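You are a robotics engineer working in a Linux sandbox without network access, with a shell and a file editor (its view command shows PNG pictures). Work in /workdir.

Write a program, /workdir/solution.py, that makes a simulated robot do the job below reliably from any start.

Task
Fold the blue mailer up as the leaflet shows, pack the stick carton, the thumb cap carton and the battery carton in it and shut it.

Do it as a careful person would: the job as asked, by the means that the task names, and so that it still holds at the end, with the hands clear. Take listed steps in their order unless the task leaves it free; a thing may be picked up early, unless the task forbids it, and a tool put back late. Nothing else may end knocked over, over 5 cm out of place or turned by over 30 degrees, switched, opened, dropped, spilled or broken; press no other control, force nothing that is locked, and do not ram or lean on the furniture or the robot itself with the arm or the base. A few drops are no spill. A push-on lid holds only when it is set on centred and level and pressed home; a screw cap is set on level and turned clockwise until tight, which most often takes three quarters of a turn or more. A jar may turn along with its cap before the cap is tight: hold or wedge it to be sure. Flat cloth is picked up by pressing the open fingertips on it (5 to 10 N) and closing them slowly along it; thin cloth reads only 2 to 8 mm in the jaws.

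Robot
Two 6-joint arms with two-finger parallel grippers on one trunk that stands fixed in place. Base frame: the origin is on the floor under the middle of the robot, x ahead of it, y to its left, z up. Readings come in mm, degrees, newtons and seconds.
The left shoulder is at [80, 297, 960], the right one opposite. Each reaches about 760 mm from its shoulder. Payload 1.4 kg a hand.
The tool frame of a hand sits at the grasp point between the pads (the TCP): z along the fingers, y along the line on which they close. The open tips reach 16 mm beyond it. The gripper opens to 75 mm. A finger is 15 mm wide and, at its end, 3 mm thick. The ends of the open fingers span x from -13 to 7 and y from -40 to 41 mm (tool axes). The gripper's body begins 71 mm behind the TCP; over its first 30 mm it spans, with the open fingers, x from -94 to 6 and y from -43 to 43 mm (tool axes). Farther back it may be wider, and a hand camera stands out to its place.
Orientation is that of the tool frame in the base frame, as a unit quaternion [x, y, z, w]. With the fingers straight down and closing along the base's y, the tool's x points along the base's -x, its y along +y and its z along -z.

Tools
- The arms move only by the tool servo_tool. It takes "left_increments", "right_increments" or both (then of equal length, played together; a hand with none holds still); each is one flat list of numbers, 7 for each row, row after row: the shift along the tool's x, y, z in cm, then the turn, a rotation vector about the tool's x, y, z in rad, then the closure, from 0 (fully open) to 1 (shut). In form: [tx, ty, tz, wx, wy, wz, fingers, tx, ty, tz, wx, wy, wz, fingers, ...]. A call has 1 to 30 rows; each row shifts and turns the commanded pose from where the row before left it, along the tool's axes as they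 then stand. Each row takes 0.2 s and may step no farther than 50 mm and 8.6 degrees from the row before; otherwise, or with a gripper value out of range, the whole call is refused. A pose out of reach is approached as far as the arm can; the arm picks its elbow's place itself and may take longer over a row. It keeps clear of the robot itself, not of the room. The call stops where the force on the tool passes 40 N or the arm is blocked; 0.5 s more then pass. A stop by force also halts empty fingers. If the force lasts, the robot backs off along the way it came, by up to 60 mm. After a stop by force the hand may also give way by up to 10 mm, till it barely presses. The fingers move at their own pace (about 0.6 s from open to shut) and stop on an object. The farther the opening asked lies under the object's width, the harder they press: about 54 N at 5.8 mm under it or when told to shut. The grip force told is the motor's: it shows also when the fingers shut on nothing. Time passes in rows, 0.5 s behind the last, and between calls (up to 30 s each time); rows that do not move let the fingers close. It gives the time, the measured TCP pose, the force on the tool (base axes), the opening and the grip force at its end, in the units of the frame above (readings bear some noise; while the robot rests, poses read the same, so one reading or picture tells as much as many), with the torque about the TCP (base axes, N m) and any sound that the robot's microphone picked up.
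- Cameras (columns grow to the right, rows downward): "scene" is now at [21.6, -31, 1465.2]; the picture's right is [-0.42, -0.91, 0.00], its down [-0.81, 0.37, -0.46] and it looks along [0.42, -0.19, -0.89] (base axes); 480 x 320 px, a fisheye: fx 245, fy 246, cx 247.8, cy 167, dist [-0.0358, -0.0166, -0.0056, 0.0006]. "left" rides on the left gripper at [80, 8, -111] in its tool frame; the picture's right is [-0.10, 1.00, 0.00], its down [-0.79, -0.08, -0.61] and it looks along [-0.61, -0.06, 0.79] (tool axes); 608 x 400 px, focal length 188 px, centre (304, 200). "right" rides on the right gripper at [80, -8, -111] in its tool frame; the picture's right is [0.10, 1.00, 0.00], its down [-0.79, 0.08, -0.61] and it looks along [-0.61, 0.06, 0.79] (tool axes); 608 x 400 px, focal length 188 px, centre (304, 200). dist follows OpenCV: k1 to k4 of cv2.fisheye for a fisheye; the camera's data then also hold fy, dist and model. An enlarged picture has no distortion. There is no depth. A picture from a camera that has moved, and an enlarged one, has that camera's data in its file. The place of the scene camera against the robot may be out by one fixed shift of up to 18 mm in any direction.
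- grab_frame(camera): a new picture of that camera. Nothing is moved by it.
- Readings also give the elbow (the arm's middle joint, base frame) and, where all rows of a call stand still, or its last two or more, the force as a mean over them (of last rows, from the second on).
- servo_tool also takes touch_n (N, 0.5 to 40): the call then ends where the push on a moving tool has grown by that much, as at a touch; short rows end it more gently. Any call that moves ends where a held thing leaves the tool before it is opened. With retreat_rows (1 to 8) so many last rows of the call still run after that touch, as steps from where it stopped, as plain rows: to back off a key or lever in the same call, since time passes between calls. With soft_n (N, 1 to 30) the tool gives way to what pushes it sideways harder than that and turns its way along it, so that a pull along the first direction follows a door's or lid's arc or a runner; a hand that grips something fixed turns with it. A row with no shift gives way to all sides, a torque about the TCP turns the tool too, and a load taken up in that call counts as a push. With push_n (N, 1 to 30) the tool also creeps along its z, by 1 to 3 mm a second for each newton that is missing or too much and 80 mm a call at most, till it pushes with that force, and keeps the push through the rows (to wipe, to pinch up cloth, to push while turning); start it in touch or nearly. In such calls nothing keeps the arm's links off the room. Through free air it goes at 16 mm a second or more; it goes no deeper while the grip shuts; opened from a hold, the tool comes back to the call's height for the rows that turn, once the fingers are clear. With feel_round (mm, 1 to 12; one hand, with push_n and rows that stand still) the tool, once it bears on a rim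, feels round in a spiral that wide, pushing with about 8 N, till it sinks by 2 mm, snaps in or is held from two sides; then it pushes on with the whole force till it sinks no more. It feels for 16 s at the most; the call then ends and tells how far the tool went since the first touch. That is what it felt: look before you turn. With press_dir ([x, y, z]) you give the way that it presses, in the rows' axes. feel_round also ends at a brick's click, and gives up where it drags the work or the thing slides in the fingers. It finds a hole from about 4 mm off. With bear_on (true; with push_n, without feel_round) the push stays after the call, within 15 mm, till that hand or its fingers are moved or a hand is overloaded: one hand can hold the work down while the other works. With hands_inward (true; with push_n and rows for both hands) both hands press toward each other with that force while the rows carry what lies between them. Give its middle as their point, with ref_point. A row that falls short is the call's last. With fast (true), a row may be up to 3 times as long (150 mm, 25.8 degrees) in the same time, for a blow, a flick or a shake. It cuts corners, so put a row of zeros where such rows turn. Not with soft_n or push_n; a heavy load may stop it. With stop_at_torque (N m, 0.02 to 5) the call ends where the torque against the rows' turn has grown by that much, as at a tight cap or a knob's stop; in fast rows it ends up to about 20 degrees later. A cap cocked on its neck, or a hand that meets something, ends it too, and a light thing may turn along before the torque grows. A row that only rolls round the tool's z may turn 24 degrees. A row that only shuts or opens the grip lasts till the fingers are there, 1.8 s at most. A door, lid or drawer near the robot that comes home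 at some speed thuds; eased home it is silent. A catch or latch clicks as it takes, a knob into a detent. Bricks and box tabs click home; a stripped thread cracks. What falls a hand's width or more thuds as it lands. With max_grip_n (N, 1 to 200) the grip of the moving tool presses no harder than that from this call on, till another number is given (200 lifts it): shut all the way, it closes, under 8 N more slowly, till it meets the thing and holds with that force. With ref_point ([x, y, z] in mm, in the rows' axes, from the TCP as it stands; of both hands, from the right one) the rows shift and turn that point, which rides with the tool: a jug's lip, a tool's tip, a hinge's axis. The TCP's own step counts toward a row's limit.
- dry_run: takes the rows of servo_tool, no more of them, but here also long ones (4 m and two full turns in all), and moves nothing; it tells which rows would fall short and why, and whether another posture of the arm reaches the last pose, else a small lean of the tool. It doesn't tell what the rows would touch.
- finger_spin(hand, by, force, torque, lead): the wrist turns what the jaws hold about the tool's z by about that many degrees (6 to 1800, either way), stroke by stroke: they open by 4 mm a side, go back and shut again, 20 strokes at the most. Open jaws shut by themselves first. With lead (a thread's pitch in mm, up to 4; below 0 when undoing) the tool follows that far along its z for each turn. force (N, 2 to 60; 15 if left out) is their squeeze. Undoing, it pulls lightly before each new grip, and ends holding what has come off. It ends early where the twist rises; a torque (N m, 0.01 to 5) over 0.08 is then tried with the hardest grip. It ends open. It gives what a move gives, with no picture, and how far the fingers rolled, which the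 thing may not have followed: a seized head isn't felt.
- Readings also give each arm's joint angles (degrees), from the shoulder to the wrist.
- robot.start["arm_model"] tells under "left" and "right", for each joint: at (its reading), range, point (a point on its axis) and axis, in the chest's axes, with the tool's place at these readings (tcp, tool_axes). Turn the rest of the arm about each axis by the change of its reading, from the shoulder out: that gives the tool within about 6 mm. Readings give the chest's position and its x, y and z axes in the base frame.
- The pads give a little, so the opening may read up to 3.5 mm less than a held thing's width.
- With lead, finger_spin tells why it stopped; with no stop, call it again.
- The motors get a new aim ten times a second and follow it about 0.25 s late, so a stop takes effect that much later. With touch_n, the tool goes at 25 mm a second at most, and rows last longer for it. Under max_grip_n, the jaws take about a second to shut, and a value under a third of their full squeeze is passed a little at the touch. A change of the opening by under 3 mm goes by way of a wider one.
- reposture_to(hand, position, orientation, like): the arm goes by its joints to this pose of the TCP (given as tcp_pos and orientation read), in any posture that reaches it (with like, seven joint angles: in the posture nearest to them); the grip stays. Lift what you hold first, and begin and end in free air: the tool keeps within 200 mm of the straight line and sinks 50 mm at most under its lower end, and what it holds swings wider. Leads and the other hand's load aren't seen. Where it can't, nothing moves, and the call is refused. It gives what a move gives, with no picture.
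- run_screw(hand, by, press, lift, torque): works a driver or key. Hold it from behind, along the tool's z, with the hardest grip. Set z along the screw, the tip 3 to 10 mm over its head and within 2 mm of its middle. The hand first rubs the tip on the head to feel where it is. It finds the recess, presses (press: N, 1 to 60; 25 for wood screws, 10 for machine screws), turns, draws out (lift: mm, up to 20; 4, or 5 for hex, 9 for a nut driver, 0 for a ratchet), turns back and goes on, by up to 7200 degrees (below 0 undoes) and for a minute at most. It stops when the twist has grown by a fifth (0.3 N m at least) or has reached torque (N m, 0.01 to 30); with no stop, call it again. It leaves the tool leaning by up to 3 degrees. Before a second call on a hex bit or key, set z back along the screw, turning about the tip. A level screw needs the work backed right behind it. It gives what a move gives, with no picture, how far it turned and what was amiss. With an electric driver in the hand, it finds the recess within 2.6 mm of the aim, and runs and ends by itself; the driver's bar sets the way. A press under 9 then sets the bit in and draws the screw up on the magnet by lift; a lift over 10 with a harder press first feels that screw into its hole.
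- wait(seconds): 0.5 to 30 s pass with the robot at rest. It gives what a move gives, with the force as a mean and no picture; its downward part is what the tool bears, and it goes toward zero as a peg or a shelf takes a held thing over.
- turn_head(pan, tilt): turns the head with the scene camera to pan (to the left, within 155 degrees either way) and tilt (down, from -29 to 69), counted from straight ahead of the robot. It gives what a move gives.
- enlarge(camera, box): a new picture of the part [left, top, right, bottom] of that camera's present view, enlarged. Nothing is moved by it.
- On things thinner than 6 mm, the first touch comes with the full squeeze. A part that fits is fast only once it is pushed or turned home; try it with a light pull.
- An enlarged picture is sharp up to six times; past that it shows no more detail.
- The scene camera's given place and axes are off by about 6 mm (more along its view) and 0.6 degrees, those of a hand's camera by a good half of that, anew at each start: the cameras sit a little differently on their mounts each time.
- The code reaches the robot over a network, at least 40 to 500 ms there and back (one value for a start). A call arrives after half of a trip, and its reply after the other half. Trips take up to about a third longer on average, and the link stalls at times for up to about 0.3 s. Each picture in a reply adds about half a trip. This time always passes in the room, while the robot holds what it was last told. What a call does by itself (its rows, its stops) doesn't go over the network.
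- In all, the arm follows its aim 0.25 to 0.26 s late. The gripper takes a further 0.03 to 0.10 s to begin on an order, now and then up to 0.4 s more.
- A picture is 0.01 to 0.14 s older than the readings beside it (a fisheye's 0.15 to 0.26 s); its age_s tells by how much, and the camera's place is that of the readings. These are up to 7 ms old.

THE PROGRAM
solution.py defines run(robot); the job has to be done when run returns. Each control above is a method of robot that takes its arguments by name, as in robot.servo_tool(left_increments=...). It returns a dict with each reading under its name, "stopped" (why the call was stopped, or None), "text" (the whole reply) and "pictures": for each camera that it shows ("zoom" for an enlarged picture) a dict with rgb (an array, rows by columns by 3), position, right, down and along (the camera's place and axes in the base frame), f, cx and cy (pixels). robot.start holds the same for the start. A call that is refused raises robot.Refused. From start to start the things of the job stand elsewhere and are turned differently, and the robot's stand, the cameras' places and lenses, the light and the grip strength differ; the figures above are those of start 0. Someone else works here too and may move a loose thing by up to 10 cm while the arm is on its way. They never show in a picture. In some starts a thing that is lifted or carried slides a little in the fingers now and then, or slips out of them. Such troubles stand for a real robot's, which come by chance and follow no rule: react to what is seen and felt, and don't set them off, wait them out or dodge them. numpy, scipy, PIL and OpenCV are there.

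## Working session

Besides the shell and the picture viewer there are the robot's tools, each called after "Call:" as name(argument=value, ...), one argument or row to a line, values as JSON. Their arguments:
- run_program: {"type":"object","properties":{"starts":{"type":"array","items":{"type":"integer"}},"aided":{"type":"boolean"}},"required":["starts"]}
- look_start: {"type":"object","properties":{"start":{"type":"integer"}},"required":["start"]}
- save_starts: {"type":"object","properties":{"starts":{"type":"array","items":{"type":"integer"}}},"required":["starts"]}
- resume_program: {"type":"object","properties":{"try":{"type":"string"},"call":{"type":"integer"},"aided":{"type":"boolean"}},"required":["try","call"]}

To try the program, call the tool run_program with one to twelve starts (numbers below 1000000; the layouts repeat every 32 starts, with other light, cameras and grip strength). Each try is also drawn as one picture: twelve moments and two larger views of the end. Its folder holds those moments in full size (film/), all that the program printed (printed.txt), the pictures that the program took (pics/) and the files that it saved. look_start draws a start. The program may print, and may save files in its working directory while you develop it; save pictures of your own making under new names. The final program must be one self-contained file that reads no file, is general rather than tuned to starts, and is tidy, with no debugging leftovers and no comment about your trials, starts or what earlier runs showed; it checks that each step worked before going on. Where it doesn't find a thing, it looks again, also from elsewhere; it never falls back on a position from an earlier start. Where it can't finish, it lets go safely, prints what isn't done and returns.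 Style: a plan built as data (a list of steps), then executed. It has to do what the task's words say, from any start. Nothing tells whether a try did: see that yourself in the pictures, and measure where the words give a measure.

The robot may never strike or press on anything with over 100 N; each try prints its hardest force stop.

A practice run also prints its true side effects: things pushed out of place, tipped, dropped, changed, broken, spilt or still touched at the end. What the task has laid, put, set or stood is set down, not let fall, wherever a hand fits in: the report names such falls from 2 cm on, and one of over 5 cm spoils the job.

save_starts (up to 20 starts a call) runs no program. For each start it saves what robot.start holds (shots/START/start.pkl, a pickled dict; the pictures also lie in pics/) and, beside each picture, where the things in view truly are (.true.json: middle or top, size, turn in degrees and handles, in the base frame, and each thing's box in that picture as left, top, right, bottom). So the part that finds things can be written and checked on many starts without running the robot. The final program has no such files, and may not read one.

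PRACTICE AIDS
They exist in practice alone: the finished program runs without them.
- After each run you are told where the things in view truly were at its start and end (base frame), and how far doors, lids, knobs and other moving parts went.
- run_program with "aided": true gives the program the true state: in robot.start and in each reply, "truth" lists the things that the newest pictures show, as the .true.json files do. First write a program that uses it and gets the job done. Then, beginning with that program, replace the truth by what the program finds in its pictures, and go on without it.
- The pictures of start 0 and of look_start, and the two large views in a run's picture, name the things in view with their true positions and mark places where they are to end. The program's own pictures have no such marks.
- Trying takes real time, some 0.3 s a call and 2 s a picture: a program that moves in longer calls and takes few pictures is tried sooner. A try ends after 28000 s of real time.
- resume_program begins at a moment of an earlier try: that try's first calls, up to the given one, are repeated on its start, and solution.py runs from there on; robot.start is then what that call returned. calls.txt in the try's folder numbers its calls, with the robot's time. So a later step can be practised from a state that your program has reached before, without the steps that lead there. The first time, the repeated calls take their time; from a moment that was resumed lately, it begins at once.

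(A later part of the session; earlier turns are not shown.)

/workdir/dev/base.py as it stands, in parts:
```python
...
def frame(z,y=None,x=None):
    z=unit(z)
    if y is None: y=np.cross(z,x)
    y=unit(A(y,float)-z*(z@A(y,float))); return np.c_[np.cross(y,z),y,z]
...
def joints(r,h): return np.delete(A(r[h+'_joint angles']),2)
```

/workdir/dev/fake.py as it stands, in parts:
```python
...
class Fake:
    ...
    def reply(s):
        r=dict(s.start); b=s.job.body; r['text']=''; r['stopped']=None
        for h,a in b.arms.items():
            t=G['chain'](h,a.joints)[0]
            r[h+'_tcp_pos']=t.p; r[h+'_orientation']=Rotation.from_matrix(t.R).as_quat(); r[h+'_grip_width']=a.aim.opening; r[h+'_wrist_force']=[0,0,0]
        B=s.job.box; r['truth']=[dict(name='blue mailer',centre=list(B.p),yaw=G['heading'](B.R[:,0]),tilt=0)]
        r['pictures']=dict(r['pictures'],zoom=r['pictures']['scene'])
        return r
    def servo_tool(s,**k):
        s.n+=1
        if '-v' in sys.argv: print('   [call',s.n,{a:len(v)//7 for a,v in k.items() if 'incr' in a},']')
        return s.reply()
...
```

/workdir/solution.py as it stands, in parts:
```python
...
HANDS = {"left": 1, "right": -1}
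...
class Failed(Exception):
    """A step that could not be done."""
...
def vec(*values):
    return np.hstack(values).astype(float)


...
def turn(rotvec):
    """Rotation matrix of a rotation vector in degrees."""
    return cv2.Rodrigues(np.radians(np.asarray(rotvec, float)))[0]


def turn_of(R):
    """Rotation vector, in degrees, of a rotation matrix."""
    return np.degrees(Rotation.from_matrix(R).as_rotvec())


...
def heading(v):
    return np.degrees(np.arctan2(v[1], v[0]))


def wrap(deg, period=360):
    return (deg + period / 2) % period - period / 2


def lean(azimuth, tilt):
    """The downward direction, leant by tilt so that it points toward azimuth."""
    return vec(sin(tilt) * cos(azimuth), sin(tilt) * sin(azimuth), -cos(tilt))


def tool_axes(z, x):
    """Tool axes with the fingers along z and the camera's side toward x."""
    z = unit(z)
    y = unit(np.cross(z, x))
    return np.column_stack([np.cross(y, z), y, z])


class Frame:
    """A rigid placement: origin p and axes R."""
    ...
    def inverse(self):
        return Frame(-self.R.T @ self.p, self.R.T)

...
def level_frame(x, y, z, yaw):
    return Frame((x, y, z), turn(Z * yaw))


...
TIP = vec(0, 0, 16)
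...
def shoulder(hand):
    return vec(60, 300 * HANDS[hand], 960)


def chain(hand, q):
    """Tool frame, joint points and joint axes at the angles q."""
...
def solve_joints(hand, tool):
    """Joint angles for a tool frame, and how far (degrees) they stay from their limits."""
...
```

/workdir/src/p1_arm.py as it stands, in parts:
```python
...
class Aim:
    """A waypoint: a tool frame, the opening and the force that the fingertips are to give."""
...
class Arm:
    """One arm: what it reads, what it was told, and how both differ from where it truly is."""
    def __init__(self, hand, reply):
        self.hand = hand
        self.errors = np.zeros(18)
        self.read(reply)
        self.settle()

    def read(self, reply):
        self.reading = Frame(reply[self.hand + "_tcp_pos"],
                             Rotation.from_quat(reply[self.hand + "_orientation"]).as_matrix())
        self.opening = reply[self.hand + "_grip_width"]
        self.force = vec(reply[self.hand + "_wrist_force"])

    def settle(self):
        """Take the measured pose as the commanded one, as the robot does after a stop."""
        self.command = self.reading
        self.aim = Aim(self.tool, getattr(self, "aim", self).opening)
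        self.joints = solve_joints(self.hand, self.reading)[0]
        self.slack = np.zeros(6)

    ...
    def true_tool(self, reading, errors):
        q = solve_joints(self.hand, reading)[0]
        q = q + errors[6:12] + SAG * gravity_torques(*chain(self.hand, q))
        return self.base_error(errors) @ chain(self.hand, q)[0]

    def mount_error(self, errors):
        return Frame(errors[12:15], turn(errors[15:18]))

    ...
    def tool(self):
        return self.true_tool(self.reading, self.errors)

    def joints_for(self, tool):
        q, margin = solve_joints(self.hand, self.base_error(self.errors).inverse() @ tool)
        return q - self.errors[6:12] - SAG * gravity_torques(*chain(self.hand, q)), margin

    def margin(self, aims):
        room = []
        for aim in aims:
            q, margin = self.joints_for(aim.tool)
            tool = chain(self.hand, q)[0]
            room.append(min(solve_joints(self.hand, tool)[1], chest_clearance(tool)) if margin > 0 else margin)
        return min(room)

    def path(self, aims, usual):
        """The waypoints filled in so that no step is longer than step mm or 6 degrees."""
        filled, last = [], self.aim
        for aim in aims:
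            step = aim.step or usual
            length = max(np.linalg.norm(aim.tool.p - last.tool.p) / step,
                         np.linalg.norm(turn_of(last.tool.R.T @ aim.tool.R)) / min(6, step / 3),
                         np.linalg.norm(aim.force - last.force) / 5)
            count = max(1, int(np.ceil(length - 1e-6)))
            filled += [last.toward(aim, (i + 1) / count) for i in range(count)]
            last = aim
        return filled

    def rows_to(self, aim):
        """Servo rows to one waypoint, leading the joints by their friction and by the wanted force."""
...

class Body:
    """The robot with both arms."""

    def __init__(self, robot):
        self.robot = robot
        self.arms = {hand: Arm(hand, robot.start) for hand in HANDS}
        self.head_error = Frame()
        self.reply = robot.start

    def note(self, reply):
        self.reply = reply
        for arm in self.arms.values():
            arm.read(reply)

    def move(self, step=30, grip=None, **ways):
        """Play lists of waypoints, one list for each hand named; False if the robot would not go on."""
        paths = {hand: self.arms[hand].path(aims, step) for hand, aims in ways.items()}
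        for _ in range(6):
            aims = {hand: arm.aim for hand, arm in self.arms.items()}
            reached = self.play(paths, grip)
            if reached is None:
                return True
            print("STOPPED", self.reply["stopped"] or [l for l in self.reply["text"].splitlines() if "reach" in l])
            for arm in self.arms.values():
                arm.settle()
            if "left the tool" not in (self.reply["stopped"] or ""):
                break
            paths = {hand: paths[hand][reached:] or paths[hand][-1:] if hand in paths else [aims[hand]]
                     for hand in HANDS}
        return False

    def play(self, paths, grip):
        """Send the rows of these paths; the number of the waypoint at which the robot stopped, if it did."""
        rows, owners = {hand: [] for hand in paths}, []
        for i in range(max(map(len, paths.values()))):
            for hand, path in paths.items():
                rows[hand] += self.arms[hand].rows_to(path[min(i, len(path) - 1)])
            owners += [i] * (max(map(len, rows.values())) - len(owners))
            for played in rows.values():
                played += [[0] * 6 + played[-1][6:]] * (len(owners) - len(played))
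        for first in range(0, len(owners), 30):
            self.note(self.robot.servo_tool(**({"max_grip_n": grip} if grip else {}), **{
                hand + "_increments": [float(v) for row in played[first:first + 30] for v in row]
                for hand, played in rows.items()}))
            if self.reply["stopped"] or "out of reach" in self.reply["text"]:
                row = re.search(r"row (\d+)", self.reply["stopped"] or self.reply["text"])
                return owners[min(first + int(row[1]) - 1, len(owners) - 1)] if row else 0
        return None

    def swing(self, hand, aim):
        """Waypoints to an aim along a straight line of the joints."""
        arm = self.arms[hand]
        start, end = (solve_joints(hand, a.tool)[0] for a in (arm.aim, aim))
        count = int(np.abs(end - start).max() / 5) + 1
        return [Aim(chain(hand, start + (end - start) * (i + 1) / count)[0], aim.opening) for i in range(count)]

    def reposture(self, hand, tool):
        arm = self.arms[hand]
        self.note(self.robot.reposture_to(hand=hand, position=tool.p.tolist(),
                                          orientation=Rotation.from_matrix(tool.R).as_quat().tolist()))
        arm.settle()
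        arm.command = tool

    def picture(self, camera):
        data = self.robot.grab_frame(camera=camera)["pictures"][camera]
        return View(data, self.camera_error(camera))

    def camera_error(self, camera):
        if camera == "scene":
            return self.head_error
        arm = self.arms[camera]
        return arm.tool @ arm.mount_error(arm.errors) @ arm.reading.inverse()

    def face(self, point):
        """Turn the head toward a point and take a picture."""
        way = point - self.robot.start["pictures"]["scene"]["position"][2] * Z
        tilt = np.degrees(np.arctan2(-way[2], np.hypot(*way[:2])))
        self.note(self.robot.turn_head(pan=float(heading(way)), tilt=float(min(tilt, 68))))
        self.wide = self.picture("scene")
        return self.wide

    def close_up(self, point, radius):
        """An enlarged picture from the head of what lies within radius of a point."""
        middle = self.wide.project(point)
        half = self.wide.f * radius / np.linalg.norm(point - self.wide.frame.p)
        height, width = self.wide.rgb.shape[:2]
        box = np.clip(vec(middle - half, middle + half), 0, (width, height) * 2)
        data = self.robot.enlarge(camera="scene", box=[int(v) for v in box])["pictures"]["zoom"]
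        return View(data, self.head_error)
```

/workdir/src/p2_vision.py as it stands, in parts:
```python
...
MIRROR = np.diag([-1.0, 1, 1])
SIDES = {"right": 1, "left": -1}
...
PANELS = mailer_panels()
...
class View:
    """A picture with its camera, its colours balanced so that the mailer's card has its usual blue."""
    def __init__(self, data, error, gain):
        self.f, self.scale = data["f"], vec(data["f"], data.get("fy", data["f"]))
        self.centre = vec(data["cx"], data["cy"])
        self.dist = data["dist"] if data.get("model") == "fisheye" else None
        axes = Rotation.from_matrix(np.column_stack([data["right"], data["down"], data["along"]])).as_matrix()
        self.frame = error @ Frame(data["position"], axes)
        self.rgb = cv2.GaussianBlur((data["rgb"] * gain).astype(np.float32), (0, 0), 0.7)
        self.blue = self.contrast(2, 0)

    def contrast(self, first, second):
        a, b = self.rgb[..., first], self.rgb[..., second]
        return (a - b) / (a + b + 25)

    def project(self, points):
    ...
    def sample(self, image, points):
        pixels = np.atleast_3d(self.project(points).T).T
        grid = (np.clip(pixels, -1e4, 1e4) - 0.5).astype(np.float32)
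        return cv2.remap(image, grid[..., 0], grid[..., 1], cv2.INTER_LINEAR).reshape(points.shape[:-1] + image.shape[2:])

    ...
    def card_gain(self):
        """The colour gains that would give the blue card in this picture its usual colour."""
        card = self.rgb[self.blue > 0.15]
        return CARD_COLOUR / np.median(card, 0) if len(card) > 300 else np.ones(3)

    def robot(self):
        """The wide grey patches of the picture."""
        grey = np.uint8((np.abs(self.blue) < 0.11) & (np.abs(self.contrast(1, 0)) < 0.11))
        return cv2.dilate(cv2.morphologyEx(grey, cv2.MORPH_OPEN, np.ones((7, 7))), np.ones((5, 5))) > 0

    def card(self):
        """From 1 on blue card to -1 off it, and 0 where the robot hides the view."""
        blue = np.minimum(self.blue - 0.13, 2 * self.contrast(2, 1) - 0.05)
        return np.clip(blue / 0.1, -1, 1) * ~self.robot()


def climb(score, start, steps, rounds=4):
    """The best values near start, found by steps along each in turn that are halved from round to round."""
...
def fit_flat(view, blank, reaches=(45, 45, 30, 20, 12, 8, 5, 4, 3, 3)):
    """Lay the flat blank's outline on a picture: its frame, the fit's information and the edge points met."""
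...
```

```bash
cd /workdir; python3 - <<'E'
s=open('src/p1_arm.py').read()
a=s.index('class Body:')
s=s[:a]+'''class Body:
    """The robot with both arms and its cameras."""

    def __init__(self, robot):
        self.robot = robot
        self.arms = {hand: Arm(hand, robot.start) for hand in HANDS}
        self.head_error = Frame()
        self.gains = {camera: np.ones(3) for camera in ("scene", *HANDS)}
        self.reply, self.wide, self.clicks = robot.start, None, 0

    def note(self, reply):
        self.reply = reply
        self.clicks += "heard: click" in reply["text"]
        for arm in self.arms.values():
            arm.read(reply)

    def wait(self, seconds):
        self.note(self.robot.wait(seconds=seconds))

    def move(self, ways, step=30, grip=200):
        """Play lists of waypoints together, one list for each hand named."""
        paths = {hand: self.arms[hand].path(aims, step) for hand, aims in ways.items()}
        for _ in range(6):
            aims = {hand: arm.aim for hand, arm in self.arms.items()}
            reached = self.play(paths, grip)
            if reached is None:
                return
            for arm in self.arms.values():
                arm.settle()
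            if "left the tool" not in (self.reply["stopped"] or ""):
                break
            paths = {hand: paths[hand][reached:] or paths[hand][-1:] if hand in paths else [aims[hand]]
                     for hand in HANDS}
        raise Failed(self.reply["stopped"] or "a pose was out of reach")

    def play(self, paths, grip):
        """Send the rows of these paths; the number of the waypoint at which the robot stopped, if it did."""
        rows, owners = {hand: [] for hand in paths}, []
        for i in range(max(map(len, paths.values()))):
            for hand, path in paths.items():
                rows[hand] += self.arms[hand].rows_to(path[min(i, len(path) - 1)])
            owners += [i] * (max(map(len, rows.values())) - len(owners))
            for played in rows.values():
                played += [[0] * 6 + played[-1][6:]] * (len(owners) - len(played))
        for first in range(0, len(owners), 30):
            self.note(self.robot.servo_tool(**({"max_grip_n": grip} if grip else {}), **{
                hand + "_increments": [float(v) for row in played[first:first + 30] for v in row]
                for hand, played in rows.items()}))
            if self.reply["stopped"] or "out of reach" in self.reply["text"]:
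                row = re.search(r"row (\\d+)", self.reply["stopped"] or self.reply["text"])
                return owners[min(first + int(row[1]) - 1, len(owners) - 1)] if row else 0
        return None

    def picture(self, camera):
        error = self.head_error if camera == "scene" else self.arms[camera].camera_error()
        return View(self.robot.grab_frame(camera=camera)["pictures"][camera], error, self.gains[camera])

    def balanced_picture(self, camera):
        """A picture of the blank, after which this camera's colours are balanced."""
        view = self.picture(camera)
        gain = view.card_gain()
        self.gains[camera] = self.gains[camera] * gain
        view.balance(gain)
        return view

    def face(self, pan, tilt):
        self.note(self.robot.turn_head(pan=pan, tilt=tilt))
        self.wide = self.balanced_picture("scene")

    def close_up(self, point, radius):
        """An enlarged picture from the head of what lies within radius of a point."""
        middle = self.wide.project(point)
        half = self.wide.f * radius / np.linalg.norm(point - self.wide.frame.p)
        height, width = self.wide.rgb.shape[:2]
        box = np.clip(vec(middle - half, middle + half), 0, (width, height) * 2)
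        data = self.robot.enlarge(camera="scene", box=[int(v) for v in box])["pictures"]["zoom"]
        return View(data, self.head_error, self.gains["scene"])

    def correct_head(self, change):
        self.head_error = change @ self.head_error
        self.wide.frame = change @ self.wide.frame


'''
s=s.replace('''    def joints_for(self, tool):''','''    def camera_error(self):
        return self.tool @ self.mount_error(self.errors) @ self.reading.inverse()

    def joints_for(self, tool):''')
s=s.replace('''    def path(self, aims, usual):''','''    def swing(self, aim):
        """Waypoints to an aim along a straight line of the joints."""
        start, end = (solve_joints(self.hand, a.tool)[0] for a in (self.aim, aim))
        count = int(np.abs(end - start).max() / 5) + 1
        return [Aim(chain(self.hand, start + (end - start) * i / count)[0], aim.opening, step=45)
                for i in range(1, count)] + [aim]

    def path(self, aims, usual):''')
s=s.replace("self.errors = np.zeros(18)\n","self.errors, self.sightings = np.zeros(18), []\n")
s=s.replace("def move(self, ways, step=30, grip=200)","def move(self, ways, step=30, grip=None)")
open('src/p1_arm.py','w').write(s)

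s=open('src/p2_vision.py').read()
s=s.replace('''        self.rgb = cv2.GaussianBlur((data["rgb"] * gain).astype(np.float32), (0, 0), 0.7)
        self.blue = self.contrast(2, 0)
''','''        self.rgb = cv2.GaussianBlur(data["rgb"].astype(np.float32), (0, 0), 0.7)
        self.balance(gain)

    def balance(self, gain):
        self.rgb *= gain
        self.blue = self.contrast(2, 0)
''')
s=s.replace("(np.abs(self.blue) < 0.11) & (np.abs(self.contrast(1, 0)) < 0.11)","(self.blue > -0.2) & (self.blue < 0.11) & (self.contrast(1, 0) < 0.11)")
s=s.replace('''    def card(self):''','''    def wood(self):
        return (self.blue < -0.2) & (self.contrast(0, 1) < 0.21) & (self.contrast(0, 1) > 0) & (self.rgb[..., 0] > 80)

    def carton(self, colour):
        if colour == "orange":
            return self.contrast(0, 1) > 0.23
        if colour == "green":
            return (self.contrast(1, 0) > 0.1) & (self.contrast(1, 2) > 0.06)
        return (np.abs(self.blue) < 0.15) & (self.rgb.min(2) > 120)

    def card(self):''')
s+='''class Table:
    """The table top as a map seen from above, in square cells."""

    CELL, CORNER, SHAPE = 4, vec(100, -500), (225, 300)

    def __init__(self, height):
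        self.height = height
        cells = np.moveaxis(np.indices(self.SHAPE), 0, -1)
        self.points = np.dstack([self.CORNER + self.CELL * cells, np.full(self.SHAPE, height)])
        self.top, self.front, self.right = None, None, None

    def seen(self, view, mask, above=0):
        return view.sample(mask.astype(np.float32), self.points + above * Z)

    def fill(self, canvas, points):
        cv2.fillPoly(canvas, [np.int32((points[:, :2] - self.CORNER)[:, ::-1] / self.CELL * 16)], 1, shift=4)

    def under_blank(self, blanks):
        canvas = np.zeros(self.SHAPE, np.uint8)
        for blank in blanks:
            for panel in PANELS.values():
                self.fill(canvas, blank(np.pad(panel.outline, ((0, 0), (0, 1)))))
        return canvas

    def find_blank(self, view):
        """Roughly where the flat blank lies, or None."""
        weights, pad = self.seen(view, view.card()), 80
        middle = self.points[pad, pad]
        padded, found = np.pad(weights, pad), []
        for yaw in range(-180, 180, 4):
            shape = self.under_blank([level_frame(*middle, yaw)])[:2 * pad + 1, :2 * pad + 1].astype(np.float32)
            _, best, _, (column, row) = cv2.minMaxLoc(cv2.matchTemplate(padded, shape, cv2.TM_CCORR))
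            found.append((best / shape.sum(), yaw, row, column))
        share, yaw, row, column = max(found)
        return level_frame(*self.points[row, column], yaw) if share > 0.5 else None

    def measure(self, view):
        """Find the free table top and its front and right edges."""
        wood = cv2.morphologyEx(np.uint8(self.seen(view, view.wood()) > 0.5), cv2.MORPH_OPEN, np.ones((3, 3)))
        _, labels, stats, _ = cv2.connectedComponentsWithStats(wood)
        rows, columns = np.nonzero(wood * (stats[labels, cv2.CC_STAT_AREA] > 600))
        if len(rows) < 2000:
            raise Failed("the table is not in sight")
        self.front = self.points[np.argmax(np.bincount(rows) > 20), 0, 0]
        self.right = self.points[0, np.argmax(np.bincount(columns) > 20), 1]
        self.top = np.zeros(self.SHAPE, np.uint8)
        for column in set(columns):
            self.top[rows.min():rows[columns == column].max() + 1, column] = 1

    def find_carton(self, view, carton):
        """Roughly where a carton lies: a spot of its colour with table or mailer round it; or None."""
        def mean(image, width):
            return cv2.blur(image, (width // self.CELL,) * 2)

        colour = self.seen(view, view.carton(carton.colour), carton.size[2])
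        ground = self.seen(view, view.wood() | (view.blue > 0.15))
        score = (mean(colour, 36) - 2 * mean(colour, 108)) * (mean(ground, 108) > 0.25) * self.top
        _, best, _, (column, row) = cv2.minMaxLoc(score)
        return self.points[row, column] if best > 0.15 else None


class Carton:
    """One of the cartons to be packed; its frame has x along its length and lies under its middle."""

    def __init__(self, name, colour, size, bed):
        self.name, self.colour, self.size, self.bed = name, colour, vec(size), vec(bed)
        self.frame = None

    def corners(self, frame, grown=0):
        signs = np.array([(x, y, z) for x in (-0.5, 0.5) for y in (-0.5, 0.5) for z in (0, 1)])
        return frame(signs * (self.size + vec(grown, grown, 0) * 2))

    def fit(self, view, near):
        """Find the carton in a picture, about a point under it; its frame, or None if it is not there."""
        own = cv2.morphologyEx(np.uint8(view.carton(self.colour)), cv2.MORPH_CLOSE, np.ones((7, 7))) > 0
        weights = np.where(own, 1, -1.0 * (view.wood() | (view.blue > 0.15))).astype(np.float32)

        def mask(values):
            canvas = np.zeros(own.shape, np.float32)
            pixels = (view.project(self.corners(level_frame(*values[:2], near[2], values[2]))) - 0.5) * 16
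            return cv2.fillConvexPoly(canvas, cv2.convexHull(np.int32(np.clip(pixels, -1e5, 1e5))), 1, shift=4)

        best, top = max((climb(lambda values: np.vdot(mask(values), weights), (*near[:2], yaw), (10, 10, 12), 5)
                         for yaw in (0, 45, 90, 135)), key=lambda found: found[1])
        return level_frame(*best[:2], near[2], best[2]) if top > 0.45 * mask(best).sum() > 0 else None


'''
open('src/p2_vision.py','w').write(s)
E
cat > src/p3_calib.py <<'E'
# ------------------------------------------------------------- calibration

ERROR_SPREAD = np.repeat([15, 1.2, 2.5, 2.5, 3.5, 0.35], 3)
OUTLOOKS = ((0, 0, 10), (-80, 90, 35), (80, -90, 35), (0, 0, 45), (-80, -90, 20), (0, 180, 15), (80, 90, 20))


def calibrate(arm):
    """Fit the arm's errors to where its camera saw the blank from several poses."""
    def misses(errors):
        terms = [errors / ERROR_SPREAD]
        for blank, reading, seen, root in arm.sightings:
            expected = arm.true_tool(reading, errors) @ arm.mount_error(errors) @ seen
            terms.append(root @ vec(expected.p - blank.p, np.radians(turn_of(expected.R @ blank.R.T)) * 100))
        return np.concatenate(terms)
    arm.errors = least_squares(misses, arm.errors, x_scale=ERROR_SPREAD, loss="soft_l1", f_scale=2).x
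    arm.aim = Aim(arm.true_tool(chain(arm.hand, arm.joints)[0], arm.errors), arm.aim.opening)


def sight_blank(body, arm, blank):
    """Note where the hand's camera sees the blank, and how surely, and calibrate the arm anew."""
    seen, information, count = fit_flat(body.balanced_picture(arm.hand), blank)
    if count < 85:
        return
    lever = np.eye(6)
    lever[:3, 3:] = np.cross(np.eye(3), blank.p - arm.tool.p).T / 100
    spread = np.linalg.inv(information / 2.5 + 1e-6 * np.eye(6)) + lever @ np.diag([0.25] * 3 + [0.06] * 3) @ lever.T
    arm.sightings.append((blank, arm.reading, arm.reading.inverse() @ arm.camera_error().inverse() @ seen,
                          np.linalg.cholesky(np.linalg.inv(spread)).T))
    calibrate(arm)


def outlook(arm, blank, roll, azimuth, tilt):
    """A pose over the blank with this roll and lean, as near its middle as the arm reaches; or None."""
    side = HANDS[arm.hand]
    for back in np.arange(0, 0.6, 0.06):
        place = blank((0, 20, 90))
        place[:2] += back * (shoulder(arm.hand) - place)[:2]
        out = heading(place - shoulder(arm.hand))
        aim = Aim(Frame(place, tool_axes(lean(out + side * azimuth, tilt), turn(Z * (out + side * roll)) @ -X)))
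        if arm.margin([aim]) > 6:
            return aim
    return None


E
cat > src/p4_job.py <<'E'
# --------------------------------------------------------------------- job

class Hand:
    """One hand at work on the mailer. Poses are written for the right hand and mirrored for the left."""

    def __init__(self, job, name):
        self.job, self.name, self.side = job, name, SIDES[name]
        self.arm, self.hold = job.body.arms[name], None

    @property
    def other(self):
        return self.job.left if self.side > 0 else self.job.right

    def aim(self, point, R, opening=0, force=(0, 0, 0), touch=TIP):
        """The waypoint that puts the tool's point touch at a point of the mailer."""
        if self.side < 0:
            point, force = MIRROR @ vec(point), MIRROR @ vec(force)
            R, touch = MIRROR @ R * (1, -1, 1), vec(touch) * (1, -1, 1)
        box = self.job.box
        return Aim(box @ Frame(point, R) @ Frame(-vec(touch)), opening, box.R @ vec(force), touch)

    def go(self, aims, step=30, grip=None):
        self.job.body.move({self.name: aims}, step, grip)

    def swing(self, aim):
        return self.arm.swing(aim)

    def parking(self):
        return self.swing(Aim(Frame((270, -400 * self.side, 970), tool_axes(-Z, -X))))

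    def park(self):
        self.go(self.parking())


class Job:
    """The robot and what it knows of the table, the mailer and the cartons."""

    def __init__(self, robot):
        self.body = Body(robot)
        self.right, self.left = Hand(self, "right"), Hand(self, "left")
        self.table, self.box = Table(USUAL_TABLE), None
        self.angles = dict.fromkeys(PANELS, 0.0)
        self.cartons = [Carton("thumb cap carton", "green", (52, 40, 16), (-30, 5, 3)),
                        Carton("battery carton", "white", (56, 36, 16), (29, 5, 3)),
                        Carton("stick carton", "orange", (62, 36, 17), (0, 5, 19))]

    def park_both(self):
        self.body.move({hand.name: hand.parking() for hand in (self.left, self.right)})

    def look_at_blank(self):
        """Find the flat blank. Its known size and its lying level correct the head's camera."""
        for attempt in range(3):
            if attempt or self.box is None:
                self.box = self.table.find_blank(self.body.picture("scene"))
            if self.box is not None:
                seen, _, count = fit_flat(self.body.close_up(self.box((0, 60, 0)), 290), self.box)
                if count > 250:
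                    self.box = level_frame(*seen.p[:2], self.table.height, heading(seen.R[:, 0]))
                    self.body.correct_head(self.box @ seen.inverse())
                    return
        raise Failed("the flat blank is not in sight")

    def look_for(self, carton):
        """Find a carton on the table."""
        near = self.table.find_carton(self.body.picture("scene"), carton)
        carton.frame = None if near is None else carton.fit(self.body.close_up(near, 130), near)
        if carton.frame is None:
            raise Failed(f"the {carton.name} is not in sight")


USUAL_TABLE = 740.0
E
cat > src/dbg.py <<'E'


# ================================================================== DEBUG
import pickle,base64,sys,time as _time
np.set_printoptions(precision=1,suppress=True,linewidth=170)
def short(n): return ''.join(w[0] for w in n.split()[2:]).upper()+('id' if n.endswith('lid') else '')
def tangles(truth):
    o=[];m=''
    for t in truth or []:
        if t['name']=='blue mailer': m=f"M({t['centre'][0]:.0f},{t['centre'][1]:.0f},{t['centre'][2]:.0f}) {t['yaw']:.0f} t{t['tilt']:.0f} "
        if 'now' in t and abs(t['now'])>2.5: o.append(short(t['name'])+f"={t['now']:.0f}")
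    return m+' '.join(sorted(o))
def tthing(name): return ([t for t in SPY.truth or [] if t['name']==name] or [None])[0]
class Spy:
    def __init__(s,r): s.r=r; s.start=r.start; s.truth=r.start.get('truth'); s.n=0
    def __getattr__(s,k):
        def f(**kw):
            s.n+=1; r=getattr(s.r,k)(**kw)
            [print('   >>',s.n,l[:150]) for l in r.get('text','').splitlines() if k=='servo_tool' and not l.startswith(('left_','right_','chest','head','time','stops so'))]
            s.truth=r.get('truth',s.truth); return r
        return f
E
cat > /tmp/probe.py <<'E'
def run(robot):
    global SPY
    SPY=Spy(robot); j=Job(SPY); b=j.body; t0=_time.time()
    j.park_both(); b.face(3,62); j.look_at_blank(); t=tthing('blue mailer')
    wide=b.picture('scene'); j.table.measure(wide)
    pickle.dump((SPY.r.grab_frame(camera='scene'),b.head_error.p,b.head_error.R,b.gains['scene']),open('wide.pkl','wb'))
    off=j.box.p-t['centre']; back=[j.table.points[np.nonzero(j.table.top[:,int((y+500)/4)])[0].max(initial=0),0,0] for y in (0,60,120,180)]
    print('blank',j.box.p,'off',off,round(wrap(heading(j.box.R[:,0])-t['yaw']),1),'head',turn_of(b.head_error.R),'edges',j.table.front,j.table.right,'back',vec(back))
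    for c in j.cartons:
        try: j.look_for(c); t=tthing(c.name); print('  ',c.colour,(c.frame.p-t['centre']-off)[:2],round(wrap(heading(c.frame.R[:,0])-t['yaw'],180),1))
        except Failed as e: print('  ',e)
    print(round(_time.time()-t0))
E
cat src/p[0-9]* src/dbg.py /tmp/probe.py > solution.py; python3 -m py_compile solution.py
```

```text
(no output)
```

Call:
run_program(
  starts=[32,33,34,35,42,49,50,51,52,53,60,63],
  aided=true,
)

```text
start 32: the program ran to its end; ended at 12 s after 13 calls; force stops 0; side effects: none; picture: runs/077_start32/film.png
truly, at the start (base frame, mm): blue mailer middle [409.0, 176.0, 741.0], turned -119.0 degrees; stick carton middle [423.0, -62.0, 748.0], turned 119.0 degrees; blue mailer inside top [413.0, 174.0, 743.0], turned -119.0 degrees; thumb cap carton middle [695.0, -46.0, 748.0], turned 136.0 degrees; battery carton middle [540.0, -68.0, 748.0], turned -167.0 degrees; blue mailer right front ear middle [282.0, 123.0, 741.0], turned to -0.0 degrees (shut 90.0, open 0.0); blue mailer front wall middle [333.0, 218.0, 741.0], turned to 0.0 degrees (shut 90.0, open 0.0); blue mailer right outer wall middle [349.0, 68.0, 741.0], turned to -0.0 degrees (shut 90.0, open 0.0); blue mailer right wall top middle [331.0, 34.0, 741.0], turned to -0.0 degrees (shut 90.0, open 0.0); blue mailer right inner wall middle [312.0, 0.0, 741.0], turned to -0.0 degrees (shut 90.0, open 0.0); blue mailer left front ear middle [386.0, 312.0, 741.0], turned to -0.0 degrees (shut 90.0, open 0.0); blue mailer right back ear middle [432.0, 41.0, 741.0], turned to 0.0 degrees (shut 90.0, open 0.0); blue mailer back wall middle [486.0, 134.0, 741.0], turned to -0.0 degrees (shut 90.0, open 0.0); blue mailer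 left outer wall middle [469.0, 285.0, 741.0], turned to -0.0 degrees (shut 90.0, open 0.0); blue mailer left wall top middle [488.0, 319.0, 741.0], turned to -0.0 degrees (shut 90.0, open 0.0); blue mailer left back ear middle [536.0, 229.0, 741.0], turned to 0.0 degrees (shut 90.0, open 0.0)
truly, at the end (base frame, mm): blue mailer middle [409.0, 176.0, 741.0], turned -119.0 degrees; stick carton middle [423.0, -62.0, 748.0], turned 119.0 degrees; blue mailer inside top [413.0, 174.0, 743.0], turned -119.0 degrees; thumb cap carton middle [695.0, -46.0, 748.0], turned 136.0 degrees; battery carton middle [540.0, -68.0, 748.0], turned -167.0 degrees; blue mailer left front ear middle [386.0, 312.0, 741.0], turned to -0.0 degrees (shut 90.0, open 0.0); yellow lead middle [401.0, 474.0, 743.0]; blue mailer front wall middle [333.0, 218.0, 741.0], turned to 0.0 degrees (shut 90.0, open 0.0); yellow plug middle [472.0, 451.0, 746.0], turned -90.0 degrees; black lead middle [401.0, 568.0, 743.0]; yellow plug middle [472.0, 497.0, 746.0], turned -90.0 degrees; blue mailer left outer wall middle [469.0, 285.0, 741.0], turned to -0.0 degrees (shut 90.0, open 0.0); blue mailer left wall top middle [488.0, 319.0, 741.0], turned to -0.0 degrees (shut 90.0, open 0.0); blue mailer left inner wall middle [506.0, 352.0, 741.0], turned to -0.0 degrees (shut 90.0, open 0.0); black plug middle [470.0, 545.0, 746.0], turned -90.0 degrees; blue mailer right front ear middle [282.0, 123.0, 741.0], turned to -0.0 degrees (shut 90.0, open 0.0)
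truly, parts that move: blue mailer right front ear turns from 90 (shut) to 0 (open) degrees: -0 at the start, -0 to -0 on the way, -0 at the end; blue mailer front wall turns from 90 (shut) to 0 (open) degrees: 0 at the start, 0 to 0 on the way, 0 at the end; blue mailer right outer wall turns from 90 (shut) to 0 (open) degrees: -0 at the start, -0 to -0 on the way, -0 at the end; blue mailer right wall top turns from 90 (shut) to 0 (open) degrees: -0 at the start, -0 to -0 on the way, -0 at the end; blue mailer right inner wall turns from 90 (shut) to 0 (open) degrees: -0 at the start, -0 to -0 on the way, -0 at the end; blue mailer left front ear turns from 90 (shut) to 0 (open) degrees: -0 at the start, -0 to -0 on the way, -0 at the end; blue mailer right back ear turns from 90 (shut) to 0 (open) degrees: 0 at the start, 0 to 0 on the way, 0 at the end; blue mailer back wall turns from 90 (shut) to 0 (open) degrees: -0 at the start, -0 to -0 on the way, -0 at the end
   >> 1 left joints allow a turn about the tool's z of: [100.0, -150.0]
   >> 1 right joints allow a turn about the tool's z of: [150.0, -100.0]
blank [388.6 174.7 740. ] off [-20.4  -1.3  -1. ] -0.1 head [ 0.6 -0.1 -0. ] edges 264.0 -228.0 back [744. 748. 752. 752.]
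   green [-1.6  0.6] 2.0
   white [-0.5  0.7] -1.0
   orange [0.3 1.3] 0.2
35

start 33: the program ran to its end; ended at 5 s after 13 calls; force stops 0; side effects: none; picture: runs/077_start33/film.png
truly, at the start (base frame, mm): blue mailer middle [354.0, 169.0, 741.0], turned -89.0 degrees; stick carton middle [537.0, -88.0, 748.0], turned -109.0 degrees; blue mailer inside top [358.0, 169.0, 743.0], turned -89.0 degrees; thumb cap carton middle [358.0, -127.0, 748.0], turned -134.0 degrees; battery carton middle [449.0, -27.0, 748.0], turned 172.0 degrees; blue mailer front wall middle [267.0, 167.0, 741.0], turned to 0.0 degrees (shut 90.0, open 0.0); blue mailer left outer wall middle [352.0, 293.0, 741.0], turned to -0.0 degrees (shut 90.0, open 0.0); blue mailer left front ear middle [266.0, 275.0, 741.0], turned to -0.0 degrees (shut 90.0, open 0.0); blue mailer left wall top middle [351.0, 332.0, 741.0], turned to -0.0 degrees (shut 90.0, open 0.0); blue mailer back wall middle [441.0, 170.0, 741.0], turned to -0.0 degrees (shut 90.0, open 0.0); blue mailer left back ear middle [437.0, 278.0, 741.0], turned to 0.0 degrees (shut 90.0, open 0.0); blue mailer left inner wall middle [350.0, 369.0, 741.0], turned to -0.0 degrees (shut 90.0, open 0.0); blue mailer right front ear middle [270.0, 60.0, 741.0], turned to -0.0 degrees (shut 90.0, open 0.0); blue mailer right outer wall middle [355.0, 45.0, 741.0], turned to -0.0 degrees (shut 90.0, open 0.0); blue mailer right back ear middle [441.0, 62.0, 741.0], turned to 0.0 degrees (shut 90.0, open 0.0); blue mailer left lid wing middle [524.0, 275.0, 741.0], turned to 0.0 degrees (shut 90.0, open 0.0)
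truly, at the end (base frame, mm): blue mailer middle [354.0, 169.0, 741.0], turned -89.0 degrees; stick carton middle [537.0, -88.0, 748.0], turned -109.0 degrees; blue mailer inside top [358.0, 169.0, 743.0], turned -89.0 degrees; thumb cap carton middle [358.0, -127.0, 748.0], turned -134.0 degrees; battery carton middle [449.0, -27.0, 748.0], turned 172.0 degrees; blue mailer left inner wall middle [350.0, 369.0, 741.0], turned to -0.0 degrees (shut 90.0, open 0.0); blue mailer left wall top middle [351.0, 332.0, 741.0], turned to -0.0 degrees (shut 90.0, open 0.0); blue mailer left front ear middle [266.0, 275.0, 741.0], turned to -0.0 degrees (shut 90.0, open 0.0); blue mailer left outer wall middle [352.0, 293.0, 741.0], turned to -0.0 degrees (shut 90.0, open 0.0); yellow lead middle [352.0, 524.0, 743.0]; yellow plug middle [423.0, 501.0, 746.0], turned -90.0 degrees; yellow plug middle [423.0, 547.0, 746.0], turned -90.0 degrees; blue mailer left back ear middle [437.0, 278.0, 741.0], turned to 0.0 degrees (shut 90.0, open 0.0); black lead middle [351.0, 618.0, 743.0]; blue mailer front wall middle [267.0, 167.0, 741.0], turned to 0.0 degrees (shut 90.0, open 0.0); black plug middle [420.0, 595.0, 746.0], turned -90.0 degrees
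truly, parts that move: blue mailer front wall turns from 90 (shut) to 0 (open) degrees: 0 at the start, 0 to 0 on the way, 0 at the end; blue mailer left outer wall turns from 90 (shut) to 0 (open) degrees: -0 at the start, -0 to -0 on the way, -0 at the end; blue mailer left front ear turns from 90 (shut) to 0 (open) degrees: -0 at the start, -0 to -0 on the way, -0 at the end; blue mailer left wall top turns from 90 (shut) to 0 (open) degrees: -0 at the start, -0 to -0 on the way, -0 at the end; blue mailer back wall turns from 90 (shut) to 0 (open) degrees: -0 at the start, -0 to -0 on the way, -0 at the end; blue mailer left back ear turns from 90 (shut) to 0 (open) degrees: 0 at the start, 0 to 0 on the way, 0 at the end; blue mailer left inner wall turns from 90 (shut) to 0 (open) degrees: -0 at the start, -0 to -0 on the way, -0 at the end; blue mailer right front ear turns from 90 (shut) to 0 (open) degrees: -0 at the start, -0 to -0 on the way, -0 at the end
   >> 1 left joints allow a turn about the tool's z of: [100.0, -150.0]
   >> 1 right joints allow a turn about the tool's z of: [150.0, -100.0]
blank [366.9 180.7 740. ] off [12.9 11.7 -1. ] -0.2 head [-0.   0.5 -0. ] edges 252.0 -164.0 back [732. 736. 732. 732.]
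   green [1.4 1.4] -0.2
   white [0.6 0.8] -0.2
   orange [0.1 1.1] 0.2
28

start 34: the program ran to its end; ended at 7 s after 13 calls; force stops 0; side effects: none; picture: runs/077_start34/film.png
truly, at the start (base frame, mm): blue mailer middle [444.0, 132.0, 741.0], turned -72.0 degrees; stick carton middle [403.0, -184.0, 748.0], turned -81.0 degrees; blue mailer inside top [447.0, 133.0, 743.0], turned -72.0 degrees; thumb cap carton middle [689.0, -179.0, 748.0], turned -20.0 degrees; battery carton middle [508.0, -178.0, 748.0], turned -49.0 degrees; blue mailer front wall middle [361.0, 106.0, 741.0], turned to -0.0 degrees (shut 90.0, open 0.0); blue mailer left front ear middle [330.0, 209.0, 741.0], turned to -0.0 degrees (shut 90.0, open 0.0); blue mailer left outer wall middle [406.0, 250.0, 741.0], turned to -0.0 degrees (shut 90.0, open 0.0); blue mailer right front ear middle [394.0, 3.0, 741.0], turned to -0.0 degrees (shut 90.0, open 0.0); blue mailer left wall top middle [395.0, 287.0, 741.0], turned to -0.0 degrees (shut 90.0, open 0.0); blue mailer right inner wall middle [504.0, -60.0, 741.0], turned to -0.0 degrees (shut 90.0, open 0.0); blue mailer left inner wall middle [383.0, 323.0, 741.0], turned to -0.0 degrees (shut 90.0, open 0.0); blue mailer right outer wall middle [481.0, 14.0, 741.0], turned to -0.0 degrees (shut 90.0, open 0.0); blue mailer right wall top middle [493.0, -23.0, 741.0], turned to -0.0 degrees (shut 90.0, open 0.0); blue mailer back wall middle [527.0, 158.0, 741.0], turned to -0.0 degrees (shut 90.0, open 0.0); blue mailer left back ear middle [493.0, 260.0, 741.0], turned to 0.0 degrees (shut 90.0, open 0.0)
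truly, at the end (base frame, mm): blue mailer middle [444.0, 132.0, 741.0], turned -72.0 degrees; stick carton middle [403.0, -184.0, 748.0], turned -81.0 degrees; blue mailer inside top [447.0, 133.0, 743.0], turned -72.0 degrees; thumb cap carton middle [689.0, -179.0, 748.0], turned -20.0 degrees; battery carton middle [508.0, -178.0, 748.0], turned -49.0 degrees; blue mailer left inner wall middle [383.0, 323.0, 741.0], turned to -0.0 degrees (shut 90.0, open 0.0); blue mailer left wall top middle [395.0, 287.0, 741.0], turned to -0.0 degrees (shut 90.0, open 0.0); yellow lead middle [451.0, 424.0, 743.0]; blue mailer left front ear middle [330.0, 209.0, 741.0], turned to -0.0 degrees (shut 90.0, open 0.0); blue mailer left outer wall middle [406.0, 250.0, 741.0], turned to -0.0 degrees (shut 90.0, open 0.0); black lead middle [451.0, 518.0, 743.0]; yellow plug middle [523.0, 401.0, 746.0], turned -90.0 degrees; yellow plug middle [523.0, 447.0, 746.0], turned -90.0 degrees; blue mailer left back ear middle [493.0, 260.0, 741.0], turned to 0.0 degrees (shut 90.0, open 0.0); black plug middle [520.0, 495.0, 746.0], turned -90.0 degrees; black plug middle [520.0, 541.0, 746.0], turned -90.0 degrees
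truly, parts that move: blue mailer front wall turns from 90 (shut) to 0 (open) degrees: -0 at the start, -0 to -0 on the way, -0 at the end; blue mailer left front ear turns from 90 (shut) to 0 (open) degrees: -0 at the start, -0 to -0 on the way, -0 at the end; blue mailer left outer wall turns from 90 (shut) to 0 (open) degrees: -0 at the start, -0 to -0 on the way, -0 at the end; blue mailer right front ear turns from 90 (shut) to 0 (open) degrees: -0 at the start, -0 to -0 on the way, -0 at the end; blue mailer left wall top turns from 90 (shut) to 0 (open) degrees: -0 at the start, -0 to -0 on the way, -0 at the end; blue mailer right inner wall turns from 90 (shut) to 0 (open) degrees: -0 at the start, -0 to -0 on the way, -0 at the end; blue mailer left inner wall turns from 90 (shut) to 0 (open) degrees: -0 at the start, -0 to -0 on the way, -0 at the end; blue mailer right outer wall turns from 90 (shut) to 0 (open) degrees: -0 at the start, -0 to -0 on the way, -0 at the end
   >> 1 left joints allow a turn about the tool's z of: [100.0, -150.0]
   >> 1 right joints allow a turn about the tool's z of: [150.0, -100.0]
blank [435.2 125.1 740. ] off [-8.8 -6.9 -1. ] -0.3 head [ 0.   0.4 -0. ] edges 328.0 -284.0 back [800. 800. 800. 796.]
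   green [0.8 2.1] 0.5
   white [2.7 1.1] 1.0
   orange [2.6 0.5] -0.8
22

start 35: the program ran to its end; ended at 7 s after 13 calls; force stops 0; side effects: none; picture: runs/077_start35/film.png
truly, at the start (base frame, mm): blue mailer middle [429.0, 134.0, 741.0], turned -85.0 degrees; stick carton middle [584.0, -113.0, 748.0], turned 144.0 degrees; blue mailer inside top [433.0, 134.0, 743.0], turned -85.0 degrees; thumb cap carton middle [436.0, -159.0, 748.0], turned -103.0 degrees; battery carton middle [299.0, -177.0, 748.0], turned -157.0 degrees; blue mailer right inner wall middle [447.0, -66.0, 741.0], turned to -0.0 degrees (shut 90.0, open 0.0); blue mailer right wall top middle [444.0, -28.0, 741.0], turned to -0.0 degrees (shut 90.0, open 0.0); blue mailer front wall middle [343.0, 126.0, 741.0], turned to 0.0 degrees (shut 90.0, open 0.0); blue mailer right front ear middle [354.0, 19.0, 741.0], turned to -0.0 degrees (shut 90.0, open 0.0); blue mailer right outer wall middle [440.0, 11.0, 741.0], turned to -0.0 degrees (shut 90.0, open 0.0); blue mailer left front ear middle [334.0, 233.0, 741.0], turned to -0.0 degrees (shut 90.0, open 0.0); blue mailer right back ear middle [524.0, 35.0, 741.0], turned to 0.0 degrees (shut 90.0, open 0.0); blue mailer left outer wall middle [418.0, 257.0, 741.0], turned to -0.0 degrees (shut 90.0, open 0.0); blue mailer left wall top middle [414.0, 296.0, 741.0], turned to -0.0 degrees (shut 90.0, open 0.0); blue mailer back wall middle [516.0, 142.0, 741.0], turned to -0.0 degrees (shut 90.0, open 0.0); blue mailer left inner wall middle [411.0, 334.0, 741.0], turned to -0.0 degrees (shut 90.0, open 0.0)
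truly, at the end (base frame, mm): blue mailer middle [429.0, 134.0, 741.0], turned -85.0 degrees; stick carton middle [584.0, -113.0, 748.0], turned 144.0 degrees; blue mailer inside top [433.0, 134.0, 743.0], turned -85.0 degrees; thumb cap carton middle [436.0, -159.0, 748.0], turned -103.0 degrees; battery carton middle [299.0, -177.0, 748.0], turned -157.0 degrees; yellow lead middle [351.0, 474.0, 743.0]; blue mailer left inner wall middle [411.0, 334.0, 741.0], turned to -0.0 degrees (shut 90.0, open 0.0); yellow plug middle [423.0, 451.0, 746.0], turned -90.0 degrees; blue mailer left wall top middle [414.0, 296.0, 741.0], turned to -0.0 degrees (shut 90.0, open 0.0); blue mailer left front ear middle [334.0, 233.0, 741.0], turned to -0.0 degrees (shut 90.0, open 0.0); yellow plug middle [423.0, 497.0, 746.0], turned -90.0 degrees; black lead middle [351.0, 568.0, 743.0]; blue mailer left outer wall middle [418.0, 257.0, 741.0], turned to -0.0 degrees (shut 90.0, open 0.0); black plug middle [420.0, 545.0, 746.0], turned -90.0 degrees; black plug middle [420.0, 591.0, 746.0], turned -90.0 degrees; blue mailer left back ear middle [504.0, 249.0, 741.0], turned to 0.0 degrees (shut 90.0, open 0.0)
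truly, parts that move: blue mailer right inner wall turns from 90 (shut) to 0 (open) degrees: -0 at the start, -0 to -0 on the way, -0 at the end; blue mailer right wall top turns from 90 (shut) to 0 (open) degrees: -0 at the start, -0 to -0 on the way, -0 at the end; blue mailer front wall turns from 90 (shut) to 0 (open) degrees: 0 at the start, 0 to 0 on the way, 0 at the end; blue mailer right front ear turns from 90 (shut) to 0 (open) degrees: -0 at the start, -0 to -0 on the way, -0 at the end; blue mailer right outer wall turns from 90 (shut) to 0 (open) degrees: -0 at the start, -0 to -0 on the way, -0 at the end; blue mailer left front ear turns from 90 (shut) to 0 (open) degrees: -0 at the start, -0 to -0 on the way, -0 at the end; blue mailer right back ear turns from 90 (shut) to 0 (open) degrees: 0 at the start, 0 to 0 on the way, 0 at the end; blue mailer left outer wall turns from 90 (shut) to 0 (open) degrees: -0 at the start, -0 to -0 on the way, -0 at the end
   >> 1 left joints allow a turn about the tool's z of: [100.0, -150.0]
   >> 1 right joints allow a turn about the tool's z of: [150.0, -100.0]
blank [431.7 138.7 740. ] off [ 2.7  4.7 -1. ] 0.6 head [ 0.5  0.5 -0. ] edges 240.0 -224.0 back [712. 716. 312. 300.]
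   green [3.2 0.5] 1.0
   white [ 4.2 -0.3] 0.2
   orange [1.5 1.1] 0.8
29

start 42: the program ran to its end; ended at 11 s after 13 calls; force stops 0; side effects: none; picture: runs/077_start42/film.png
truly, at the start (base frame, mm): blue mailer middle [397.0, 264.0, 741.0], turned -64.0 degrees; stick carton middle [379.0, 35.0, 748.0], turned -57.0 degrees; blue mailer inside top [400.0, 266.0, 743.0], turned -64.0 degrees; thumb cap carton middle [607.0, 49.0, 748.0], turned -13.0 degrees; battery carton middle [585.0, -53.0, 748.0], turned 18.0 degrees; blue mailer left front ear middle [273.0, 324.0, 741.0], turned to -0.0 degrees (shut 90.0, open 0.0); blue mailer front wall middle [318.0, 227.0, 741.0], turned to 0.0 degrees (shut 90.0, open 0.0); blue mailer left outer wall middle [343.0, 376.0, 741.0], turned to -0.0 degrees (shut 90.0, open 0.0); blue mailer left wall top middle [326.0, 411.0, 741.0], turned to -0.0 degrees (shut 90.0, open 0.0); blue mailer left inner wall middle [310.0, 445.0, 741.0], turned to -0.0 degrees (shut 90.0, open 0.0); blue mailer left back ear middle [427.0, 398.0, 741.0], turned to 0.0 degrees (shut 90.0, open 0.0); blue mailer back wall middle [475.0, 302.0, 741.0], turned to -0.0 degrees (shut 90.0, open 0.0); blue mailer right front ear middle [366.0, 130.0, 741.0], turned to -0.0 degrees (shut 90.0, open 0.0); blue mailer right outer wall middle [450.0, 152.0, 741.0], turned to -0.0 degrees (shut 90.0, open 0.0); blue mailer right back ear middle [520.0, 204.0, 741.0], turned to 0.0 degrees (shut 90.0, open 0.0); blue mailer left lid wing middle [507.0, 431.0, 741.0], turned to 0.0 degrees (shut 90.0, open 0.0)
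truly, at the end (base frame, mm): blue mailer middle [397.0, 264.0, 741.0], turned -64.0 degrees; stick carton middle [379.0, 35.0, 748.0], turned -57.0 degrees; blue mailer inside top [400.0, 266.0, 743.0], turned -64.0 degrees; thumb cap carton middle [607.0, 49.0, 748.0], turned -13.0 degrees; battery carton middle [585.0, -53.0, 748.0], turned 18.0 degrees; blue mailer left wall top middle [326.0, 411.0, 741.0], turned to -0.0 degrees (shut 90.0, open 0.0); blue mailer left inner wall middle [310.0, 445.0, 741.0], turned to -0.0 degrees (shut 90.0, open 0.0); blue mailer left outer wall middle [343.0, 376.0, 741.0], turned to -0.0 degrees (shut 90.0, open 0.0); blue mailer left front ear middle [273.0, 324.0, 741.0], turned to -0.0 degrees (shut 90.0, open 0.0); blue mailer left back ear middle [427.0, 398.0, 741.0], turned to 0.0 degrees (shut 90.0, open 0.0); blue mailer front wall middle [318.0, 227.0, 741.0], turned to 0.0 degrees (shut 90.0, open 0.0); yellow lead middle [402.0, 574.0, 743.0]; blue mailer back wall middle [475.0, 302.0, 741.0], turned to -0.0 degrees (shut 90.0, open 0.0); blue mailer left lid wing middle [507.0, 431.0, 741.0], turned to 0.0 degrees (shut 90.0, open 0.0); yellow plug middle [473.0, 551.0, 746.0], turned -90.0 degrees; yellow plug middle [473.0, 597.0, 746.0], turned -90.0 degrees
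truly, parts that move: blue mailer left front ear turns from 90 (shut) to 0 (open) degrees: -0 at the start, -0 to -0 on the way, -0 at the end; blue mailer front wall turns from 90 (shut) to 0 (open) degrees: 0 at the start, 0 to 0 on the way, 0 at the end; blue mailer left outer wall turns from 90 (shut) to 0 (open) degrees: -0 at the start, -0 to -0 on the way, -0 at the end; blue mailer left wall top turns from 90 (shut) to 0 (open) degrees: -0 at the start, -0 to -0 on the way, -0 at the end; blue mailer left inner wall turns from 90 (shut) to 0 (open) degrees: -0 at the start, -0 to -0 on the way, -0 at the end; blue mailer left back ear turns from 90 (shut) to 0 (open) degrees: 0 at the start, 0 to 0 on the way, 0 at the end; blue mailer back wall turns from 90 (shut) to 0 (open) degrees: -0 at the start, -0 to -0 on the way, -0 at the end; blue mailer right front ear turns from 90 (shut) to 0 (open) degrees: -0 at the start, -0 to -0 on the way, -0 at the end
   >> 1 left joints allow a turn about the tool's z of: [100.0, -150.0]
   >> 1 right joints allow a turn about the tool's z of: [150.0, -100.0]
blank [383.2 276.9 740. ] off [-13.8  12.9  -1. ] 0.1 head [ 0.   0.2 -0. ] edges 276.0 -116.0 back [876. 748. 752. 752.]
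   green [2.8 2.8] 0.2
   white [3.3 2.9] 0.0
   orange [ 4.3 -0.4] 0.0
26

start 49: the program ran to its end; ended at 7 s after 13 calls; force stops 0; side effects: none; picture: runs/077_start49/film.png
truly, at the start (base frame, mm): blue mailer middle [455.0, 277.0, 741.0], turned -83.0 degrees; stick carton middle [624.0, 29.0, 748.0], turned 82.0 degrees; blue mailer inside top [459.0, 277.0, 743.0], turned -83.0 degrees; thumb cap carton middle [682.0, -84.0, 748.0], turned -150.0 degrees; battery carton middle [593.0, -79.0, 748.0], turned 67.0 degrees; blue mailer right front ear middle [383.0, 160.0, 741.0], turned to -0.0 degrees (shut 90.0, open 0.0); blue mailer front wall middle [369.0, 266.0, 741.0], turned to 0.0 degrees (shut 90.0, open 0.0); blue mailer right outer wall middle [470.0, 154.0, 741.0], turned to -0.0 degrees (shut 90.0, open 0.0); blue mailer right wall top middle [475.0, 115.0, 741.0], turned to -0.0 degrees (shut 90.0, open 0.0); blue mailer right inner wall middle [479.0, 78.0, 741.0], turned to -0.0 degrees (shut 90.0, open 0.0); blue mailer left front ear middle [357.0, 373.0, 741.0], turned to -0.0 degrees (shut 90.0, open 0.0); blue mailer right back ear middle [553.0, 180.0, 741.0], turned to 0.0 degrees (shut 90.0, open 0.0); blue mailer left outer wall middle [440.0, 400.0, 741.0], turned to -0.0 degrees (shut 90.0, open 0.0); blue mailer back wall middle [541.0, 288.0, 741.0], turned to -0.0 degrees (shut 90.0, open 0.0); blue mailer left wall top middle [435.0, 439.0, 741.0], turned to -0.0 degrees (shut 90.0, open 0.0); blue mailer left back ear middle [527.0, 394.0, 741.0], turned to 0.0 degrees (shut 90.0, open 0.0)
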